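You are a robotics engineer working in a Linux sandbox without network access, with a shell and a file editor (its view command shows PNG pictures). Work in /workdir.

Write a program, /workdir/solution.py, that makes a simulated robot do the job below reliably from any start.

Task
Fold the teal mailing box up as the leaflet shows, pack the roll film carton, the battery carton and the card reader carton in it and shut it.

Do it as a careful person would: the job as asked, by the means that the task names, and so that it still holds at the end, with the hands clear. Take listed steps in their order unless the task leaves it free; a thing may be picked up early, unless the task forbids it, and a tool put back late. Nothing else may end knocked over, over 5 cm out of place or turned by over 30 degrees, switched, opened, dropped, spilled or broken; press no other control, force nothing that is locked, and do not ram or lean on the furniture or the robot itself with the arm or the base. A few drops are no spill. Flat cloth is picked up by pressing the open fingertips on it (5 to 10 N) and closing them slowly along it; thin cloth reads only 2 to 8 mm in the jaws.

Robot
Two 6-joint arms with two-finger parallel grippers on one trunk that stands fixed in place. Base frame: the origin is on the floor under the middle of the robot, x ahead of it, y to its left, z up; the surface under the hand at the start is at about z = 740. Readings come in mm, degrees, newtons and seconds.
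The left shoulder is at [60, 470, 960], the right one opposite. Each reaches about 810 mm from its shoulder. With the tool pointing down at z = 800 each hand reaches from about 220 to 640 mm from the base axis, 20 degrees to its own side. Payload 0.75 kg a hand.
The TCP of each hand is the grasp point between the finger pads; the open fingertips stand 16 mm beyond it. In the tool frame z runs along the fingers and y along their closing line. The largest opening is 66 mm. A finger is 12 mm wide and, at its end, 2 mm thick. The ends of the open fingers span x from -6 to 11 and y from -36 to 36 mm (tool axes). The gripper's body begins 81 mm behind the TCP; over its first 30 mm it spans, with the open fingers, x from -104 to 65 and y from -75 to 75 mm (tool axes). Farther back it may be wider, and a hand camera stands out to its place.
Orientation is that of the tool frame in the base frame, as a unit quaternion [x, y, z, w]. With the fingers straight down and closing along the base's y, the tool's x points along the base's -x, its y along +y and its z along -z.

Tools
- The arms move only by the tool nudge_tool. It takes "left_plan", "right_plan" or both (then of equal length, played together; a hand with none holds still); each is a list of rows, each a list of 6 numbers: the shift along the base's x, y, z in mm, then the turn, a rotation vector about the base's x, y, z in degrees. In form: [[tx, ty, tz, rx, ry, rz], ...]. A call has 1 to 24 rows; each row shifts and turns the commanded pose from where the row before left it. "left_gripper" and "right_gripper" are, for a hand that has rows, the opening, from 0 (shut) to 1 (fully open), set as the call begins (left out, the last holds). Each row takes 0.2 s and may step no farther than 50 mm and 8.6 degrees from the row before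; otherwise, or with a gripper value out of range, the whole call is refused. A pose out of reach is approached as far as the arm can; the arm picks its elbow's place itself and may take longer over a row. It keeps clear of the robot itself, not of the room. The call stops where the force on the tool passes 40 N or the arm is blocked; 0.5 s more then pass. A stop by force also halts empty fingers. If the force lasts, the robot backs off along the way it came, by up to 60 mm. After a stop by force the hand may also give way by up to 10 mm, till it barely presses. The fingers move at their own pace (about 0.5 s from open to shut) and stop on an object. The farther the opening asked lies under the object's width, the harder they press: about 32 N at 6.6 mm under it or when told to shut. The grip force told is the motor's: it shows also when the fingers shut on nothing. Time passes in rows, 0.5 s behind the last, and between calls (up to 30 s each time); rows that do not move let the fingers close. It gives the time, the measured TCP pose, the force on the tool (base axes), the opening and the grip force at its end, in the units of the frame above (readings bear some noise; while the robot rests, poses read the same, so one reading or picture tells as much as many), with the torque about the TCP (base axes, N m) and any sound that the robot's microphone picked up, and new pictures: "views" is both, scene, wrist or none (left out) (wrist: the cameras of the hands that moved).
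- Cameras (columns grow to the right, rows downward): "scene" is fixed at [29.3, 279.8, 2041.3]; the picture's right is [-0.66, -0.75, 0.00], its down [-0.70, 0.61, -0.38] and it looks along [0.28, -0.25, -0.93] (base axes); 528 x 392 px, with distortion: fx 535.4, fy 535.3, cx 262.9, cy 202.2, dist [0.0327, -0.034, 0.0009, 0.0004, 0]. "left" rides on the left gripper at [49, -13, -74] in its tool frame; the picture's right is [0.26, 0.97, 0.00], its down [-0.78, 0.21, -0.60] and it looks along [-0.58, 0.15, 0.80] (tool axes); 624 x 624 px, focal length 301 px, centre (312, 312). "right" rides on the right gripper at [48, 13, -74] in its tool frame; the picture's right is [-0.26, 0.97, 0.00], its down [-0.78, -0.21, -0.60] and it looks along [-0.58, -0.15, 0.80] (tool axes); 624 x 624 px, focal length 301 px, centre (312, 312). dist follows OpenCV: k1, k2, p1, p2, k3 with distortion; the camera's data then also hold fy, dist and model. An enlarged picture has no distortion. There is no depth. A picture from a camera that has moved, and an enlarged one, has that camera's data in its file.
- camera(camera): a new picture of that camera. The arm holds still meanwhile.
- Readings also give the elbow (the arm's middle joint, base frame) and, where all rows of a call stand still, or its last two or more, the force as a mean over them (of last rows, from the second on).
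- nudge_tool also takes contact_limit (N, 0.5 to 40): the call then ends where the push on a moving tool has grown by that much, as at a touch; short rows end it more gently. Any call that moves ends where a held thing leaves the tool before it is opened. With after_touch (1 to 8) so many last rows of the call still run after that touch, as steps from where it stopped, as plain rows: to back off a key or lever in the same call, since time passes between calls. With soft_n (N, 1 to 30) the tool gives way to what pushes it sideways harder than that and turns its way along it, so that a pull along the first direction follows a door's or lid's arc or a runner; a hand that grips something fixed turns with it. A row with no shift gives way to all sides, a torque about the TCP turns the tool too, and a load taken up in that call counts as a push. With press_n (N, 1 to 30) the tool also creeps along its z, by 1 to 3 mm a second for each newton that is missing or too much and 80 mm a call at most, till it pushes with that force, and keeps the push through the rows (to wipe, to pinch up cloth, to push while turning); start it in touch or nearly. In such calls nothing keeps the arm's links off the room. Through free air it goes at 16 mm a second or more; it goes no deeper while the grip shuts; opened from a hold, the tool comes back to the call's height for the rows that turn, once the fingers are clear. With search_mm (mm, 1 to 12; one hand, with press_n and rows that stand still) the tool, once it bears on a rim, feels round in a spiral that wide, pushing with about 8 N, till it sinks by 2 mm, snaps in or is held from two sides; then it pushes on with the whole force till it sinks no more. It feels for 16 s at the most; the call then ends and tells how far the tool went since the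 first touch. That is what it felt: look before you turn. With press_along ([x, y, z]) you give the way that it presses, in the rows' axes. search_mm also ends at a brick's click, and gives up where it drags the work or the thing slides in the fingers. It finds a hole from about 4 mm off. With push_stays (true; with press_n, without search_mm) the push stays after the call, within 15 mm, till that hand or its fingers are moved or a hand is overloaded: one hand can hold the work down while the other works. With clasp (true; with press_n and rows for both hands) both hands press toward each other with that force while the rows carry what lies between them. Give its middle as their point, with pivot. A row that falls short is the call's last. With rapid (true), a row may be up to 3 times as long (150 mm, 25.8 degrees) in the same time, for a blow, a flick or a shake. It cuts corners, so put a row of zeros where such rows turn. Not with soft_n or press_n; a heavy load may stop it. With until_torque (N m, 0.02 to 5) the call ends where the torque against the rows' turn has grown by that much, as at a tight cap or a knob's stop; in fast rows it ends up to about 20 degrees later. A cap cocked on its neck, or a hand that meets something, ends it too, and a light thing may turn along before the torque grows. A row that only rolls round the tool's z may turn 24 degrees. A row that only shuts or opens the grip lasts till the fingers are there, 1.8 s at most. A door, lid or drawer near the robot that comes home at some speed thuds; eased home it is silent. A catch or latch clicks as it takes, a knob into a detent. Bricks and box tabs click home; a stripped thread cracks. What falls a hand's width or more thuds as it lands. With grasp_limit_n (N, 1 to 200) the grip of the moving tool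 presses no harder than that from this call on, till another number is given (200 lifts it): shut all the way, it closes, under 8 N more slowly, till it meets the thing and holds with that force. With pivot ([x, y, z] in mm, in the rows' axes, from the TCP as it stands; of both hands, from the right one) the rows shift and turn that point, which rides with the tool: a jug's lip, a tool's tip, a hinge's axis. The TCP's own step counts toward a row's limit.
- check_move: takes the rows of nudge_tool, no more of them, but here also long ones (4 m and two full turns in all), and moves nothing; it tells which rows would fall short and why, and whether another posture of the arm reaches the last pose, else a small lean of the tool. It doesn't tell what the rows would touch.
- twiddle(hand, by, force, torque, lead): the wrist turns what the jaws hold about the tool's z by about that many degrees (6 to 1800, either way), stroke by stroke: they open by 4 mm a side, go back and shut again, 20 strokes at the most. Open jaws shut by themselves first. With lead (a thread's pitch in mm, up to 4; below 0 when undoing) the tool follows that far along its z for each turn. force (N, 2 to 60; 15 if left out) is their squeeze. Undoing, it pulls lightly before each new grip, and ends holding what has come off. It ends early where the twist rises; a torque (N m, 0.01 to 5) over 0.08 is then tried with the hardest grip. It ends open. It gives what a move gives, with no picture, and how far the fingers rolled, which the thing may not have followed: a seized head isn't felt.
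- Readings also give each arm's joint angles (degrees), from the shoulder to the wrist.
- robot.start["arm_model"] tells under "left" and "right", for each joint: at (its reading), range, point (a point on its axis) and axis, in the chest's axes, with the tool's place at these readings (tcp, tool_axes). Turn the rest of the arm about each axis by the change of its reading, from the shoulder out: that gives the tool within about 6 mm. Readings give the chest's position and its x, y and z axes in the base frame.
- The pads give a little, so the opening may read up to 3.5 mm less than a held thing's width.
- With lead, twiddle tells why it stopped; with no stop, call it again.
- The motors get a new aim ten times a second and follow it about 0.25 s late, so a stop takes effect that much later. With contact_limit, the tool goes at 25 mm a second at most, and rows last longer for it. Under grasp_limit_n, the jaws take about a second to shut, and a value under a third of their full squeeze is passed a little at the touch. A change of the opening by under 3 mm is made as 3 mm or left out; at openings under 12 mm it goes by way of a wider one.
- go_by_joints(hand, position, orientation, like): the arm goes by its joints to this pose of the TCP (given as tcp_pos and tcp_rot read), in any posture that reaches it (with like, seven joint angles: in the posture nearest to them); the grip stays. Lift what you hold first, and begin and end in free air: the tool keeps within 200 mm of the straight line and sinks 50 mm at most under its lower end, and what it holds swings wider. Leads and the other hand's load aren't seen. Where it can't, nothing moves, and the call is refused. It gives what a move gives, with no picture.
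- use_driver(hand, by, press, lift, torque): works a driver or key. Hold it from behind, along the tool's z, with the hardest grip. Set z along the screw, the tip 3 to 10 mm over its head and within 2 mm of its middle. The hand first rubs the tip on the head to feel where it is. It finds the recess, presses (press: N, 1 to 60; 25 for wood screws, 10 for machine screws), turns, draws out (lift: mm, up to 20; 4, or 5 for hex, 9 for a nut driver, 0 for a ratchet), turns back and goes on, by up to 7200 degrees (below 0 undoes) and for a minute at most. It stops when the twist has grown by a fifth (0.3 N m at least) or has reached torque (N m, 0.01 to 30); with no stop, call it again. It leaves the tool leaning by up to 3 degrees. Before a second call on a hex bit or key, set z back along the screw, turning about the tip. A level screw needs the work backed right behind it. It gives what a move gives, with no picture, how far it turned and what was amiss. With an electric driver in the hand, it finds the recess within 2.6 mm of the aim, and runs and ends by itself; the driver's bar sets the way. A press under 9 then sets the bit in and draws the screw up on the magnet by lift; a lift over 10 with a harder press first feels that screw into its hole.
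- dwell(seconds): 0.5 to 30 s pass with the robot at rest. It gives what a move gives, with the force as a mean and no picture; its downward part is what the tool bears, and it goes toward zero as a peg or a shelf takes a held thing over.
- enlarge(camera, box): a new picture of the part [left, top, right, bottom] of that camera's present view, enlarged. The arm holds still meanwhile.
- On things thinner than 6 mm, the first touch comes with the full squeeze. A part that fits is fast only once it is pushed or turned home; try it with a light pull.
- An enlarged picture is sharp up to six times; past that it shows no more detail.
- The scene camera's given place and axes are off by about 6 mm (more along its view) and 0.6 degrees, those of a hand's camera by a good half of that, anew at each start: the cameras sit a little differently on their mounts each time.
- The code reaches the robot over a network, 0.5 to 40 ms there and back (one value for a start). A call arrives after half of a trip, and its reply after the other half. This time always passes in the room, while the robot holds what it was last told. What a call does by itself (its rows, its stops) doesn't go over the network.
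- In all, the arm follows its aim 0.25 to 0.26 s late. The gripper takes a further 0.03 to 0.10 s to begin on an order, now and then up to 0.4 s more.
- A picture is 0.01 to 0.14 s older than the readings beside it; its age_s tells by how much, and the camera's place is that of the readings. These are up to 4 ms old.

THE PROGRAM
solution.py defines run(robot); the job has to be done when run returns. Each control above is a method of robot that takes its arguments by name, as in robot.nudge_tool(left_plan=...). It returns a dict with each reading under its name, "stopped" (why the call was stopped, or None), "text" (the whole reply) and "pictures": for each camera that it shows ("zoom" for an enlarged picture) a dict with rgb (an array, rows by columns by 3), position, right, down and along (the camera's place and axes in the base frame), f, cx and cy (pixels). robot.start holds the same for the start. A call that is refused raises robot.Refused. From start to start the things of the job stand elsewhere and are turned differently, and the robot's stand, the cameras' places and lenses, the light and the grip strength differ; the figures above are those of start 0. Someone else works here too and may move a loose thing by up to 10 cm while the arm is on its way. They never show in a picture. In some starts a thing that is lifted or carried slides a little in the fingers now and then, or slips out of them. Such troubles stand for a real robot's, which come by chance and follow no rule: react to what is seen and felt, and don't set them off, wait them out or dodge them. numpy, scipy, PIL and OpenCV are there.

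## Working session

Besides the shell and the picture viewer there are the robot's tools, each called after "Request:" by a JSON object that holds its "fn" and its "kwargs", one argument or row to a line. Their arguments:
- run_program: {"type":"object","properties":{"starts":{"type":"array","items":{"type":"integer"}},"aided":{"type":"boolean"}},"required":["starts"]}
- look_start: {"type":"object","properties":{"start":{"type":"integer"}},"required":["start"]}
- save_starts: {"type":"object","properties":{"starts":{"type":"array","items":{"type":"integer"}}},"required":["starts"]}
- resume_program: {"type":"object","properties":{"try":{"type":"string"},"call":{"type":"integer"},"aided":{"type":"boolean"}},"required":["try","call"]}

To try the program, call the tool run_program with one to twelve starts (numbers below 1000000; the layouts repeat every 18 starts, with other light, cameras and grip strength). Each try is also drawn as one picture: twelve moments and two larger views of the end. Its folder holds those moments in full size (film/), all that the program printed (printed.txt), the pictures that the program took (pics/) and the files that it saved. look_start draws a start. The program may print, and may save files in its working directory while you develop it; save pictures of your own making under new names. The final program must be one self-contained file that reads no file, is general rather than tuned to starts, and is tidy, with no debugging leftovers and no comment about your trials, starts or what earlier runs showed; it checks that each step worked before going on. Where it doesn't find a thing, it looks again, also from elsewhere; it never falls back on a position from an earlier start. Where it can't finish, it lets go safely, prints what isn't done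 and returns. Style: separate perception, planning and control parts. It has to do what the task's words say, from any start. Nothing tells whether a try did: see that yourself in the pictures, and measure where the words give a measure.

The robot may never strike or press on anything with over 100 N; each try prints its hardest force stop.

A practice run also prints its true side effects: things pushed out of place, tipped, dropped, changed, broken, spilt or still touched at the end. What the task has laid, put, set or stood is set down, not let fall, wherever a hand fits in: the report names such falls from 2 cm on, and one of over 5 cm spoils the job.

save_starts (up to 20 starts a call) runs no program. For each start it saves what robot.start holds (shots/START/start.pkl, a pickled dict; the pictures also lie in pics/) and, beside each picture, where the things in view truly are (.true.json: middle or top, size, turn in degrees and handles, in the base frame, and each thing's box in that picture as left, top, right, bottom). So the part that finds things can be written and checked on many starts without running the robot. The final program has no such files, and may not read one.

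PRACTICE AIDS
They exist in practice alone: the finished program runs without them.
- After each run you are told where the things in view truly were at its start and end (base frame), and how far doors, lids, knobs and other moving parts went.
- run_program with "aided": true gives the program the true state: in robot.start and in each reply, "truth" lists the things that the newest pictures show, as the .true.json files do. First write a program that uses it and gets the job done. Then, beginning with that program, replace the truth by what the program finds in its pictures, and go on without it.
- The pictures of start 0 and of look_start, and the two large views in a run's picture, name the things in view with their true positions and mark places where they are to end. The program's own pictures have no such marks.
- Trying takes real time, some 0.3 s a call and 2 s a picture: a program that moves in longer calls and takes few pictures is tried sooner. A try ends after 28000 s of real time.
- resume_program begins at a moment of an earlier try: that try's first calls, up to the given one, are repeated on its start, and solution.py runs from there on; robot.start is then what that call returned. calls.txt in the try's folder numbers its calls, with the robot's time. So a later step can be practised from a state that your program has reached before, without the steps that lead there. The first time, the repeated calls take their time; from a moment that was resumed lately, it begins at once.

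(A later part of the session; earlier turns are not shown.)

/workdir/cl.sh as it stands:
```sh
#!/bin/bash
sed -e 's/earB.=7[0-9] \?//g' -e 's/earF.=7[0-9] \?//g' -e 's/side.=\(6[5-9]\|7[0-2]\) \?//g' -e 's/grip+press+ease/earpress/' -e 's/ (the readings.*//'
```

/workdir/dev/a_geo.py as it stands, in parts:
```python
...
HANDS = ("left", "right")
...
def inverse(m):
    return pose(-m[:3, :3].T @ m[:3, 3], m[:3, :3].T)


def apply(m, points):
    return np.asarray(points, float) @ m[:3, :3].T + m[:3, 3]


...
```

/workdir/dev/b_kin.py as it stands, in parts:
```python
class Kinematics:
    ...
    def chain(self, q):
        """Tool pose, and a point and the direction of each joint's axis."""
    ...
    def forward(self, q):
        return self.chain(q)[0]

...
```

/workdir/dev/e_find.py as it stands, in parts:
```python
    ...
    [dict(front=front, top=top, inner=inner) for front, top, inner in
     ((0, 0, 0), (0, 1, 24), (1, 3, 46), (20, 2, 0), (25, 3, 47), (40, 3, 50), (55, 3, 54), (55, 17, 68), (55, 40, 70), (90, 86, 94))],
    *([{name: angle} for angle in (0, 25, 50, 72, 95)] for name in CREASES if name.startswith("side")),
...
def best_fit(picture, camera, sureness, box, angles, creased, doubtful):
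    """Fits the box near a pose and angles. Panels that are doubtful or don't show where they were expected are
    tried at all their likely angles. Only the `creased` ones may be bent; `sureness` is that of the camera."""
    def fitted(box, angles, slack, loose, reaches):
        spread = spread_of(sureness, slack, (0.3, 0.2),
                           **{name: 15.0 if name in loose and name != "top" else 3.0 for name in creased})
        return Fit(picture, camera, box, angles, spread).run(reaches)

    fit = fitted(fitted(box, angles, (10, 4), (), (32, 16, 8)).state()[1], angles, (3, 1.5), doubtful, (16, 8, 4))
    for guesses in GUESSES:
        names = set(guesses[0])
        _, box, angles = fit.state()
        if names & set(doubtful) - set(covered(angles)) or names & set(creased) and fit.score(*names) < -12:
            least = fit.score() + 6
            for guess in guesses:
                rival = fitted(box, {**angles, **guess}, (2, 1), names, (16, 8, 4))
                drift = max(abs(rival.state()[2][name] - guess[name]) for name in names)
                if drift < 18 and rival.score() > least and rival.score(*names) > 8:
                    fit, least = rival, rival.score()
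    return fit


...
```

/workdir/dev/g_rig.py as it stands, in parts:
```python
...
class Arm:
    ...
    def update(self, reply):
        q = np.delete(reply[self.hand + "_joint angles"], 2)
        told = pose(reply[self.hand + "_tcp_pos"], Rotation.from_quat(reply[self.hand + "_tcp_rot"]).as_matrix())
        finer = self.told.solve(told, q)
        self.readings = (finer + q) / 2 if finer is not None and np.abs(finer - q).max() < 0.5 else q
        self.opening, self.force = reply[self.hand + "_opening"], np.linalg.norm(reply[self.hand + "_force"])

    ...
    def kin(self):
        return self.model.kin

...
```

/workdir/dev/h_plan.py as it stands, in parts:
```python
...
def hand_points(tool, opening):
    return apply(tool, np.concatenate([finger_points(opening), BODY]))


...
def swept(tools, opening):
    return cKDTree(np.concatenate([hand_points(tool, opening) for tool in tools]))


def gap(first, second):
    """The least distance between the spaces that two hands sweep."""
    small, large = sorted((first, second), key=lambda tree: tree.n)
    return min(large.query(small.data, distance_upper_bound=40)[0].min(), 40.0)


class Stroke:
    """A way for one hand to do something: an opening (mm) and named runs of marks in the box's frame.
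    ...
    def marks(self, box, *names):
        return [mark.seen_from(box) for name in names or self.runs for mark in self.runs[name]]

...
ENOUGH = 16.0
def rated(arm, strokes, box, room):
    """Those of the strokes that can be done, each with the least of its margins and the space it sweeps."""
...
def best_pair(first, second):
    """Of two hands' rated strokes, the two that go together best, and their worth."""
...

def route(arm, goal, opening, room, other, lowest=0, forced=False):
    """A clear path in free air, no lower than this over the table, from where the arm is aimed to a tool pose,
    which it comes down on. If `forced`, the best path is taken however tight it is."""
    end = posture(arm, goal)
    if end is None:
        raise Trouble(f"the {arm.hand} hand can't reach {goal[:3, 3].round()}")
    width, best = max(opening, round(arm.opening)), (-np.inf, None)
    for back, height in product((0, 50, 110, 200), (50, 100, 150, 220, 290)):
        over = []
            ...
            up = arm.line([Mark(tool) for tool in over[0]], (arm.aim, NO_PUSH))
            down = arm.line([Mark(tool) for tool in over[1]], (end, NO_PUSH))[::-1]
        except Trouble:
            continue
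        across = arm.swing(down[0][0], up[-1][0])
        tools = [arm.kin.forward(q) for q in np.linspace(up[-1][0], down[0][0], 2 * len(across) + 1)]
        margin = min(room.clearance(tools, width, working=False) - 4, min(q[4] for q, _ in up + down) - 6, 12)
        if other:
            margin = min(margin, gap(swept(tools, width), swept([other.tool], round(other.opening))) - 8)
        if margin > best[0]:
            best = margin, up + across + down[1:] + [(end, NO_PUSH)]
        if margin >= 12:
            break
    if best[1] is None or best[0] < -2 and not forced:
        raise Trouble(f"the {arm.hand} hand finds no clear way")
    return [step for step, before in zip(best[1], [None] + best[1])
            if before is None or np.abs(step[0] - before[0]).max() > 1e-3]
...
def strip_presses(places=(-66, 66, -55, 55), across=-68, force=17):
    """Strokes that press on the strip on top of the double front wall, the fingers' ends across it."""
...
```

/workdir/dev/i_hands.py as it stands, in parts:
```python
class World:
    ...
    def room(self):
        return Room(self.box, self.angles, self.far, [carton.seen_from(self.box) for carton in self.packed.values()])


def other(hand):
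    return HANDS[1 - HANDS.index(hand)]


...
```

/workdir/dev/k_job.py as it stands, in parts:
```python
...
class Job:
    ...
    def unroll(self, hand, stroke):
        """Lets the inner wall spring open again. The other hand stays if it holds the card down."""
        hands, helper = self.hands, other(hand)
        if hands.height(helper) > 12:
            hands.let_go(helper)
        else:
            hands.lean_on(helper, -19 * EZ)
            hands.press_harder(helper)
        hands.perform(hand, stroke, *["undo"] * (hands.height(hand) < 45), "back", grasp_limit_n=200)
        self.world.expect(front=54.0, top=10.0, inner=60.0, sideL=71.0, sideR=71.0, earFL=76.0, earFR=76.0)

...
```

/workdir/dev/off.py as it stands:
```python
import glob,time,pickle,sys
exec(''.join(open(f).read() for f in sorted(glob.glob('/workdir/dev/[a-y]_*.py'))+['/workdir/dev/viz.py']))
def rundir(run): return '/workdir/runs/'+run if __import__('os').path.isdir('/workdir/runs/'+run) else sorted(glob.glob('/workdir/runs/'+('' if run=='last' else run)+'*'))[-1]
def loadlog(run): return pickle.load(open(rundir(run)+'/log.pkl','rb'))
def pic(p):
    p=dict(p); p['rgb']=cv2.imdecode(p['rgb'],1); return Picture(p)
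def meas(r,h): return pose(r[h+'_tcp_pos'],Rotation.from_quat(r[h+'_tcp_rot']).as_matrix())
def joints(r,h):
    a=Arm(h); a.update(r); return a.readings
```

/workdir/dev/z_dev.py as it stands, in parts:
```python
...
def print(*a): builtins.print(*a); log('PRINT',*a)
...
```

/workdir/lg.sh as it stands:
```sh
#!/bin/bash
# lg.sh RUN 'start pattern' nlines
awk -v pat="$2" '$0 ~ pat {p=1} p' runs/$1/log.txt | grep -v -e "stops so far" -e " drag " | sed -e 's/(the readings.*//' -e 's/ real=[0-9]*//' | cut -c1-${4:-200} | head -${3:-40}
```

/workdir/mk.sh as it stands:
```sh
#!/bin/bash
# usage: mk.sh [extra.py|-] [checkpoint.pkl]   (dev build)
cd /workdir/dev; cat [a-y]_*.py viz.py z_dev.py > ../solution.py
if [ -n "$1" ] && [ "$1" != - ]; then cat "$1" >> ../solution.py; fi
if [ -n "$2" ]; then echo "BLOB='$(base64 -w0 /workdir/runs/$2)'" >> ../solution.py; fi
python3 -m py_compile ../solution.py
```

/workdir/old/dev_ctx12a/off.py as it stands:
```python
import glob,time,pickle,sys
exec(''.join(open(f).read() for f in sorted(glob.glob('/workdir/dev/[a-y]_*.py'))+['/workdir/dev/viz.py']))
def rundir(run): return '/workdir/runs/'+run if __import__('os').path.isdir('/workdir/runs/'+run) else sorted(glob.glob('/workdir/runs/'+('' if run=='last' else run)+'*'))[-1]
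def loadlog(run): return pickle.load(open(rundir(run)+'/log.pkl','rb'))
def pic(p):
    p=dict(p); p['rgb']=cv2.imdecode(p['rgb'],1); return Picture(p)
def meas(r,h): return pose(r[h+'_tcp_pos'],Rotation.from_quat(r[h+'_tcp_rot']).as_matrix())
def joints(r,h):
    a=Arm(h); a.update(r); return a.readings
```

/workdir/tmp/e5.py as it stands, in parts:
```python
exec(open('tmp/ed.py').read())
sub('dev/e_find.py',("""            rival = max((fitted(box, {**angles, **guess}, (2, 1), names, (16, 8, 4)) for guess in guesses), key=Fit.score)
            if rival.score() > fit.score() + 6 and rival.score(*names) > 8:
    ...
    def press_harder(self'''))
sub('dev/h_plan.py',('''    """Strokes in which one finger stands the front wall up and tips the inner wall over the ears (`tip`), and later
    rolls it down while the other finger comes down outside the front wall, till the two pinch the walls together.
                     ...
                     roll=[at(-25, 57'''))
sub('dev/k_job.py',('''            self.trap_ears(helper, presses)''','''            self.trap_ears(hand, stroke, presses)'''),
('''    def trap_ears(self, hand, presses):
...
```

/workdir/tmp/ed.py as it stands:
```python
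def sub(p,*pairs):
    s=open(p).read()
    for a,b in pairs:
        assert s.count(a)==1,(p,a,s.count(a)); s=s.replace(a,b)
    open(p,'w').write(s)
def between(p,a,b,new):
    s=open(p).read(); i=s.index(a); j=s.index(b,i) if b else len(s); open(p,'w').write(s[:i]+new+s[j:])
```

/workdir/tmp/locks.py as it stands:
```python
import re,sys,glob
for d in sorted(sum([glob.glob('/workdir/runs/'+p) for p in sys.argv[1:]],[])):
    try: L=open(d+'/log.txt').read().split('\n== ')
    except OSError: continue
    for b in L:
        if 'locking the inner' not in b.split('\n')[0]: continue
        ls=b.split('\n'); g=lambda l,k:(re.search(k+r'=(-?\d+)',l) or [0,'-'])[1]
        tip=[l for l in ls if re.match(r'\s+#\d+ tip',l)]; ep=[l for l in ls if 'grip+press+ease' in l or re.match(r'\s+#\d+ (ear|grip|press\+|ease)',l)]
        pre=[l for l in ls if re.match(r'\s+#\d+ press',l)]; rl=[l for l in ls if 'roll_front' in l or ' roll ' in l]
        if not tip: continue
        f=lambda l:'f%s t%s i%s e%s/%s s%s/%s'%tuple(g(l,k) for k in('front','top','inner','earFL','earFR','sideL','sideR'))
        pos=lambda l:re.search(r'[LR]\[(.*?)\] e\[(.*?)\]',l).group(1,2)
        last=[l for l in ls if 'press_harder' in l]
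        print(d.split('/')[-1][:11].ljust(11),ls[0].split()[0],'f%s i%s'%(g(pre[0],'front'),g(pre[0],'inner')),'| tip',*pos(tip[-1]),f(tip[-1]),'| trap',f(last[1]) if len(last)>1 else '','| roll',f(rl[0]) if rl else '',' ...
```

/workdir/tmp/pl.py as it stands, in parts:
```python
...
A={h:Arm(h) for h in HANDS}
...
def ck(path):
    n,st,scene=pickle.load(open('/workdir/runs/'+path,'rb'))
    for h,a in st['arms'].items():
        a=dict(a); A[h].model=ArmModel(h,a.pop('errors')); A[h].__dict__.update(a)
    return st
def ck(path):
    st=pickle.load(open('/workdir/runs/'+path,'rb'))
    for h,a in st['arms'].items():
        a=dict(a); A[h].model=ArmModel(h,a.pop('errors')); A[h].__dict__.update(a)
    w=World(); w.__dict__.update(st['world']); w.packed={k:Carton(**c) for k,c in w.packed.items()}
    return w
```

```bash
cd /workdir && for a in "055_start8 creasing" "055_start14 lifting.the.left.side" "055_start15 raising.the.front" "055_start14 lifting.the.left.wing" "055_start14 lifting.the.lid.flap" "055_start6 lifting.the.right.side" "055_start6 lifting.the.inner"; do set -- $a; ./lg.sh $1 "== .*$2" 12 190 | ./cl.sh | awk '{print} /PRINT/{exit}' | cut -c1-150; done
```

```text
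== #225 t=544 creasing the inner wall 1
  worth 12.2
  #228 press L[2 30 5] e[0 -1 1] F[2 -2 21] o0.0 T 325 118 -8 
  #229 press_harder L[2 30 4] e[0 -1 0] F[2 -3 26] o0.0 T 325 118 -8 
  #231 press R[0 -180 17] e[1 8 11] F[-3 -17 2] o0.0 T 325 118 -8 inner=21 
  #232 !! stopped in row 10 (right hand): the force on the tool passed its limit at 40 N 
  #232 fold R[2 -169 33] e[3 -35 -8] F[2 3 3] o0.0 T 326 121 -8 inner=40 top=2
PRINT While creasing the inner wall: a move was cut short: stopped in row 10 (right hand): the force on the tool passed its limit at 40 N 
== #83 t=205 lifting the left side wall 1
  worth 15.9
  #86 press L[-115 -2 3] e[0 -2 2] F[3 -4 30] o63.6 T 396 158 8 
  #87 pinch L[-116 -2 3] e[-5 -2 1] F[-9 6 28] o57.6 T 394 157 8 
  #88 !! stopped in row 4 (left hand): the force on the tool passed its limit at 40 N 
  #88 lift L[-110 -3 5] e[-12 -3 -16] F[1 -6 2] o63.0 T 404 156 8 
PRINT While lifting the left side wall: a move was cut short: stopped in row 4 (left hand): the force on the tool passed its limit at 40 N 
== #329 t=782 raising the front wall 1
  worth 6.4
  #332 press L[-1 1 6] e[-0 -0 1] F[-1 4 24] o0.0 T 329 109 -9 inner=46 
  #333 press_harder L[-0 0 6] e[-0 -0 1] F[-0 3 30] o0.0 T 329 109 -9 inner=46 
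  #335 grip+lift+ease R[1 -150 22] e[1 -1 2] F[-3 -7 3] o35.9 T 329 109 -9 inner=46 
  #336 !! stopped in row 1 (left hand): the force on the tool passed its limit at 40 N 
  #336 grip+lift+ease R[0 -145 25] e[0 4 5] F[-0 2 2] o1.9 T 328 108 -9 inner=60 top=2
PRINT While raising the front wall: a move was cut short: stopped in row 1 (left hand): the force on the tool passed its limit at 40 N 
== #372 t=854 lifting the left wing 1
  worth 15.2
  #375 !! stopped in row 5 (left hand): the force on the tool passed its limit at 43 N 
  #375 press L[-107 207 4] e[-0 -3 2] F[-2 -0 8] o56.1 T 342 64 -20 inner=94 earFL=90 sideL=89 wingR=92 sideR=89
PRINT While lifting the left wing: a move was cut short: stopped in row 5 (left hand): the force on the tool passed its limit at 43 N 
== #417 t=950 lifting the lid flap 1
  worth 16.0
  #420 press L[2 281 3] e[2 -1 1] F[5 -2 21] o55.2 T 333 46 -1 inner=96 wingL=92 sideL=89 wingR=91 sideR=89 top=83
  #421 pinch L[2 280 3] e[2 2 1] F[-5 9 21] o49.5 T 333 48 -1 inner=96 wingL=92 sideL=89 wingR=91 sideR=89 top=83
  #422 lift L[0 265 15] e[-0 -2 -3] F[6 -8 -7] o0.0 T 333 42 0 inner=96 wingL=92 sideL=89 flap=6 wingR=91 sideR=89 top=83
  #423 back L[2 280 24] e[2 -1 -0] F[7 -6 -6] o55.5 T 334 37 0 inner=96 wingL=92 sideL=89 flap=7 wingR=91 sideR=89 top=83
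PRINT While lifting the lid flap: the edge has slipped out of the fingers
== #40 t=110 lifting the right side wall 1
  worth 16.0
  #43 press L[115 1 2] e[-0 1 1] F[0 -1 24] o63.2 T 310 155 3 
  #44 pinch L[112 1 2] e[2 2 1] F[9 -5 8] o52.1 T 309 155 4 
  #45 lift L[97 2 18] e[-2 3 -3] F[-2 1 -6] o0.0 T 302 156 4 sideR=2
  #46 back L[115 1 25] e[1 1 -0] F[-6 7 2] o63.9 T 302 156 4 sideR=2
PRINT While lifting the right side wall: the edge has slipped out of the fingers
== #205 t=496 lifting the inner wall 1
  worth 9.5
  #209 press L[15 -159 1] e[-1 0 -0] F[-0 1 22] o62.6 T 328 173 3 sideL=63 
  #210 pinch L[14 -154 1] e[-1 0 -0] F[6 -15 9] o54.2 T 328 173 2 sideL=63 
  #211 lift L[16 -144 25] e[1 -1 4] F[-0 1 -2] o0.0 T 327 182 3 inner=17 sideL=63 earFR=67 
  #212 back L[14 -159 26] e[-1 -1 1] F[-5 10 1] o62.9 T 327 182 3 inner=17 sideL=63 earFR=67 
PRINT While lifting the inner wall: the edge has slipped out of the fingers
```

```bash
cd /workdir && cat > tmp/e6.py <<'E'
exec(open('tmp/ed.py').read())
sub('dev/h_plan.py',('''def route(arm, goal''','''def taken_by(arm):
    """The space that an arm's hand and forearm take up."""
    joints = arm.kin.chain(arm.joints)[1]
    forearm = np.linspace(joints[2], joints[3], 16)[:, None] + 35 * np.r_[np.eye(3), -np.eye(3)]
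    return cKDTree(np.concatenate([hand_points(arm.tool, round(arm.opening)), *forearm]))


def route(arm, goal'''),
("""            margin = min(margin, gap(swept(tools, width), swept([other.tool], round(other.opening))) - 8)""",
"""            margin = min(margin, gap(swept(tools, width), taken_by(other)) - 8)"""))
E
python3 tmp/e6.py; cat > tmp/aa4.py <<'E'
exec(open('tmp/pl.py').read())
for run,c,n in (('055_start13',255,289),('056_start6',249,289-249)):
    w=ck(f'{run if run[:3]!="056" else "055_start6"}/ck/{c}.pkl'); C=loadlog(run); r=C[n-1][2]
    for h in HANDS: A[h].update(r); A[h].wanted=C[n-1][3][h][1]
    R=A['right']; s=best_pair([(ENOUGH,Stroke(0),swept([R.tool],round(R.opening)))],rated(A['left'],strip_presses(),w.box,w.room()))[2]
    P=route(A['left'],s.marks(w.box)[0].tool,0,w.room(),R); T=[A['left'].kin.forward(q) for q,_ in P]
    print(run,len(P),[(apply(inverse(w.box)@t,(3,0,16)).round().tolist(),round(gap(swept([t],0),taken_by(R)))) for t in T[::3]])
E
python3 tmp/aa4.py; python3 tmp/reg.py '055_*' | tail -8
```

```text
055_start13 37 [([-2.0, 99.0, 60.0], 37), ([-2.0, 99.0, 140.0], 40), ([-2.0, 99.0, 220.0], 40), ([-5.0, 80.0, 220.0], 40), ([-10.0, 60.0, 220.0], 40), ([-16.0, 40.0, 220.0], 40), ([-22.0, 20.0, 220.0], 40), ([-30.0, 0.0, 220.0], 40), ([-39.0, -20.0, 220.0], 40), ([-50.0, -41.0, 220.0], 40), ([-62.0, -61.0, 220.0], 40), ([-66.0, -68.0, 162.0], 23), ([-66.0, -68.0, 74.0], 29)]
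056_start6 19 [([-2.0, 99.0, 60.0], 38), ([-2.0, 99.0, 140.0], 40), ([-2.0, 99.0, 220.0], 40), ([-17.0, 28.0, 220.0], 40), ([-51.0, -45.0, 220.0], 40), ([-66.0, -68.0, 162.0], 24), ([-66.0, -68.0, 74.0], 32)]
055_start4 #327 0.83 0.02 [ 0.7  0.3 -0.1] {'top': (14, 1), 'inner': (74, 45)} ()
055_start6 #284 0.83 0.07 [ 0.2 -0.4 -0.4] {'inner': (56, 45)} ('front', 'top', 'inner')
055_start6 #309 0.83 0.02 [-0.2 -0.   0.3] {'top': (17, 1), 'inner': (112, 44)} ()
055_start6 #312 0.85 0.03 [-0.2  0.1  0.3] {'front': (39, 49), 'top': (18, 1), 'inner': (116, 44)} ('front', 'top', 'inner')
055_start6 #393 0.81 0.07 [-0.8 -0.4 -0.4] {'top': (12, 1)} ()
055_start6 #577 0.85 0.02 [-0.1 -0.1 -0.5] {'top': (18, 1), 'inner': (105, 49)} ()
055_start6 #610 0.81 0.06 [-0.7  0.5 -0.4] {'earFL': (75, 99)} ('front', 'top', 'inner')
351 fits 28 flagged
```

```bash
cd /workdir && cat > tmp/e7.py <<'E'
exec(open('tmp/ed.py').read())
between('dev/h_plan.py','def taken_by(arm):','def route(arm, goal','''def gap_to(arm, space):
    """The least distance from an arm's hand and forearm to the space that the other hand sweeps."""
    tool, joints, _ = arm.kin.chain(arm.joints)
    return min(gap(space, swept([tool], round(arm.opening))), space.query(np.linspace(*joints[2:4], 20))[0].min() - 36)


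''')
sub('dev/h_plan.py',
("""            margin = min(margin, gap(swept(tools, width), taken_by(other)) - 8)""",
"""            tools += [arm.kin.forward(q) for q, _ in up[1:] + down[:-1]]
            margin = min(margin, gap_to(other, swept(tools, width)) - 8)"""))
E
python3 tmp/e7.py; grep -n "def gap_to" -A8 dev/h_plan.py | head -12; sed -i 's/gap(swept(\[t\],0),taken_by(R))/gap_to(R,swept([t],0))/' tmp/aa4.py; python3 tmp/aa4.py; cat tmp/reg.py
```

```text
269:def gap_to(arm, space):
270-    """The least distance from an arm's hand and forearm to the space that the other hand sweeps."""
271-    tool, joints, _ = arm.kin.chain(arm.joints)
272-    return min(gap(space, swept([tool], round(arm.opening))), space.query(np.linspace(*joints[2:4], 20))[0].min() - 36)
273-
274-
275-def route(arm, goal, opening, room, other, lowest=0, forced=False):
276-    """A clear path in free air, no lower than this over the table, from where the arm is aimed to a tool pose,
277-    which it comes down on. If `forced`, the best path is taken however tight it is."""
055_start13 37 [([-2.0, 99.0, 55.0], 36), ([-6.0, 127.0, 100.0], 40), ([-19.0, 208.0, 100.0], 40), ([-22.0, 188.0, 100.0], 40), ([-27.0, 168.0, 99.0], 40), ([-32.0, 148.0, 99.0], 40), ([-39.0, 128.0, 99.0], 40), ([-47.0, 108.0, 99.0], 40), ([-56.0, 88.0, 99.0], 40), ([-67.0, 67.0, 99.0], 40), ([-79.0, 47.0, 100.0], 40), ([-75.0, -14.0, 100.0], 40), ([-66.0, -68.0, 74.0], 29)]
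056_start6 16 [([-2.0, 99.0, 55.0], 37), ([-5.0, 124.0, 100.0], 40), ([-15.0, 108.0, 100.0], 40), ([-36.0, 44.0, 100.0], 38), ([-72.0, -18.0, 100.0], 39), ([-66.0, -68.0, 74.0], 32)]
# regression of best_fit on recorded fits: python3 tmp/reg.py 'glob' [only]
import os; os.environ['OMP_NUM_THREADS']='1'; os.environ['OPENBLAS_NUM_THREADS']='1'
exec(open('/workdir/dev/off.py').read())
cv2.setNumThreads(1)
SHORT={'left side':'sideL','right side':'sideR','left front ear':'earFL','right front ear':'earFR','left back ear':'earBL','right back ear':'earBR','front wall':'front','wall top':'top','inner wall':'inner','back wall':'back','lid':'lid','lid flap':'flap','left lid wing':'wingL','right lid wing':'wingR'}
def one(run):
    C=pickle.load(open(run+'/log.pkl','rb')); known={}; T=[]
    for c in C:
        for t in c[2].get('truth',[]):
            n=t['name'].replace('teal mailing box','').strip()
            if n in SHORT: known[SHORT[n]]=t['now']
            if n=='': known['box']=(*t['centre'][:2],t['yaw'])
        T.append(dict(known))
    base=int(os.path.basename(sorted(glob.glob(run+'/ck/*.pkl'))[0])[:3]); base=0 if base<30 else base
    out=[];offs=[];rows=[]
    for f in sorted(glob.glob(run+'/fits/*.pkl')):
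        n=int(os.path.basename(f)[:3]); args,pics=pickle.load(open(f,'rb'))
        p=pic(list(pics.values())[0]); t=T[n-base-1]; args=list(args); doubt=args[5]
        # start from the truth for creases that weren't touched, so that errors don't carry over
        args[3]={k:(t[k] if k in t and k not in doubt and k in args[4] and abs(t[k]-v)>6 and k not in('top','inner') else v) for k,v in args[3].items()}
        fit=best_fit(p,*args); c,b,an=fit.state()
        rows.append((n,fit.share(),astray(p,c,b,an),np.r_[b[:2,3],yaw_of(b)]-t['box'],{k:(round(an[k]),round(t[k])) for k in an if k in t and abs(an[k]-t[k])>9 and k not in covered(an) and not(k in('top','inner') and is_locked(an) and is_locked({**an,**t}))},doubt))
    med=np.median([r[3] for r in rows],0); bad=0
    for n,sh,a,d,err,doubt in rows:
        d=d-med; d[2]=wrap(d[2])
        if err or np.abs(d[:2]).max()>3 or abs(d[2])>1.2 or sh-2*a<0.45: out.append(f'{os.path.basename(run)} #{n} {sh:.2f} {a:.2f} {d} {err} {doubt}'); bad+=1
    return out,len(rows),bad
if __name__=='__main__':
    from multiprocessing import Pool
    runs=sorted(sum((glob.glob('/workdir/runs/'+g) for g in sys.argv[1:]),[]))
    with Pool(2) as P: R=P.map(one,runs,1)
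    for o,_,_ in R: print('\n'.join(o)) if o else None
    print(sum(r[1] for r in R),'fits',sum(r[2] for r in R),'flagged')
```

```bash
cd /workdir && ./mk.sh - && (python3 dry.py 8 | cut -c1-400 &  python3 dry.py 15 | cut -c1-200; wait); python3 tmp/reg.py '055_*' | sed -e "s/'//g" | cut -c5-130
```

```text
The box is folded, packed and shut.
8 calls 334 sim s 776 real 81 |155.] |wall 16.0 |wall 10.1 |155.] |wall 15.6 |wall -2.4 1.0 |ear -8.4 9.4 |ear 6.1 |172.] |ear 9.6 |ear 13.5 |wall 9.7 |110.] |wall 12.2 |wall 6.3 |wall 7.7 |50.]) 9.6 14.0 |wing 13.2 |wing 11.0 |60.]) 9.6 16.0 |wing 15.5 |wing 9.2 |43.]) 10.2 16.0 |flap 16.0 |flap 12.3 |ear 3.5 |ear -1.1 |wall 10.4 |carto |carto |carto |lid 9.6 |home 15.5 15.5
The box is folded, packed and shut.
15 calls 376 sim s 894 real 90 |222.7 |195.6 |161.2 |131.6 |155.] |wall 16.0 |wall 10.1 |155.] |wall 15.6 |wall -2.4 1.0 |ear -10.0 9.4 |ear 6.1 |172.] |ear 6.7 |ear 10.7 |wall 9.7 |110.] |wall 12.2 |
start13 #244 0.89 0.02 [ 0.4  0.3 -0.3] {front: (41, 50)} (front, top, inner)
start13 #301 0.89 0.03 [-0.5 -0.1  0. ] {top: (40, 28), inner: (60, 70)} (front, top, inner)
start13 #311 0.87 0.02 [ 0.2  0.3 -0.4] {top: (39, 28), inner: (60, 69)} ()
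start13 #569 0.82 0.00 [ 1.2 -1.2 -0.4] {lid: (85, 95)} (back, lid, flap, wingL, wingR)
start14 #49 0.92 0.04 [-0.7 -0.6 -0.5] {sideR: (8, 18)} (sideR,)
start14 #249 0.85 0.02 [ 0.2 -0.4 -0.3] {top: (10, 1)} (front, top, inner)
start14 #284 0.76 0.03 [0.3 0.1 0.1] {inner: (58, 48)} (front, top, inner)
start14 #353 0.86 0.02 [2.8 0.1 0.7] {wingR: (1, 20)} (wingR,)
start14 #364 0.81 0.02 [3.1 0.8 0.7] {} (wingR,)
start15 #51 0.09 0.75 [ 12.  -16.2 -12.6] {} ()
start15 #99 0.02 0.92 [ 73.8 -18.3  26.4] {} ()
start15 #390 0.86 0.03 [0.5 0.2 0.4] {front: (42, 52), top: (40, 1), inner: (87, 47)} (front, top, inner)
start15 #401 0.78 0.02 [0.2 0.3 0. ] {top: (38, 1), inner: (85, 47)} ()
start15 #404 0.85 0.02 [0.3 0.4 0.1] {front: (34, 51), top: (41, 1), inner: (109, 47)} (front, top, inner)
start15 #416 0.35 0.42 [ -5.1 -24.6   0.4] {top: (42, 1), inner: (109, 61)} ()
start15 #511 0.89 0.06 [0.2 0.2 0.1] {earFL: (74, 104)} (front, top, inner)
start15 #604 0.88 0.05 [-0.4 -0.   0.2] {earFL: (74, 110)} (front, top, inner)
start4 #51 0.89 0.04 [-0.7 -0.3  0.3] {sideR: (3, 17)} (sideR,)
start4 #288 0.81 0.02 [-0.  -0.2 -0. ] {inner: (70, 46)} (front, top, inner)
start4 #301 0.81 0.02 [ 0.6 -0.4 -0.1] {top: (12, 1), inner: (72, 46)} ()
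start4 #314 0.82 0.02 [ 0.  -0.5  0.1] {top: (13, 1), inner: (73, 46)} ()
start4 #327 0.83 0.02 [ 0.7  0.3 -0.1] {top: (14, 1), inner: (74, 45)} ()
start6 #284 0.83 0.07 [ 0.2 -0.4 -0.4] {inner: (56, 45)} (front, top, inner)
start6 #309 0.83 0.02 [-0.2 -0.   0.3] {top: (17, 1), inner: (112, 44)} ()
start6 #312 0.85 0.03 [-0.2  0.1  0.3] {front: (39, 49), top: (18, 1), inner: (116, 44)} (front, top, inner)
start6 #393 0.81 0.07 [-0.8 -0.4 -0.4] {top: (12, 1)} ()
start6 #577 0.85 0.02 [-0.1 -0.1 -0.5] {top: (18, 1), inner: (105, 49)} ()
start6 #610 0.81 0.06 [-0.7  0.5 -0.4] {earFL: (75, 99)} (front, top, inner)
fits 28 flagged
```

```bash
cd /workdir && cat > tmp/e8.py <<'E'
exec(open('tmp/ed.py').read())
sub('dev/e_find.py',("drift < 18","drift < 15"),("(55, 3, 54), (55, 17, 68), (55, 40, 70), (90, 86, 94))","(52, 3, 48), (55, 22, 64), (90, 86, 94))"))
sub('dev/k_job.py',("front=54.0, top=10.0, inner=60.0","front=53.0, top=6.0, inner=54.0"))
E
python3 tmp/e8.py; ./mk.sh -
```

```text
(no output)
```

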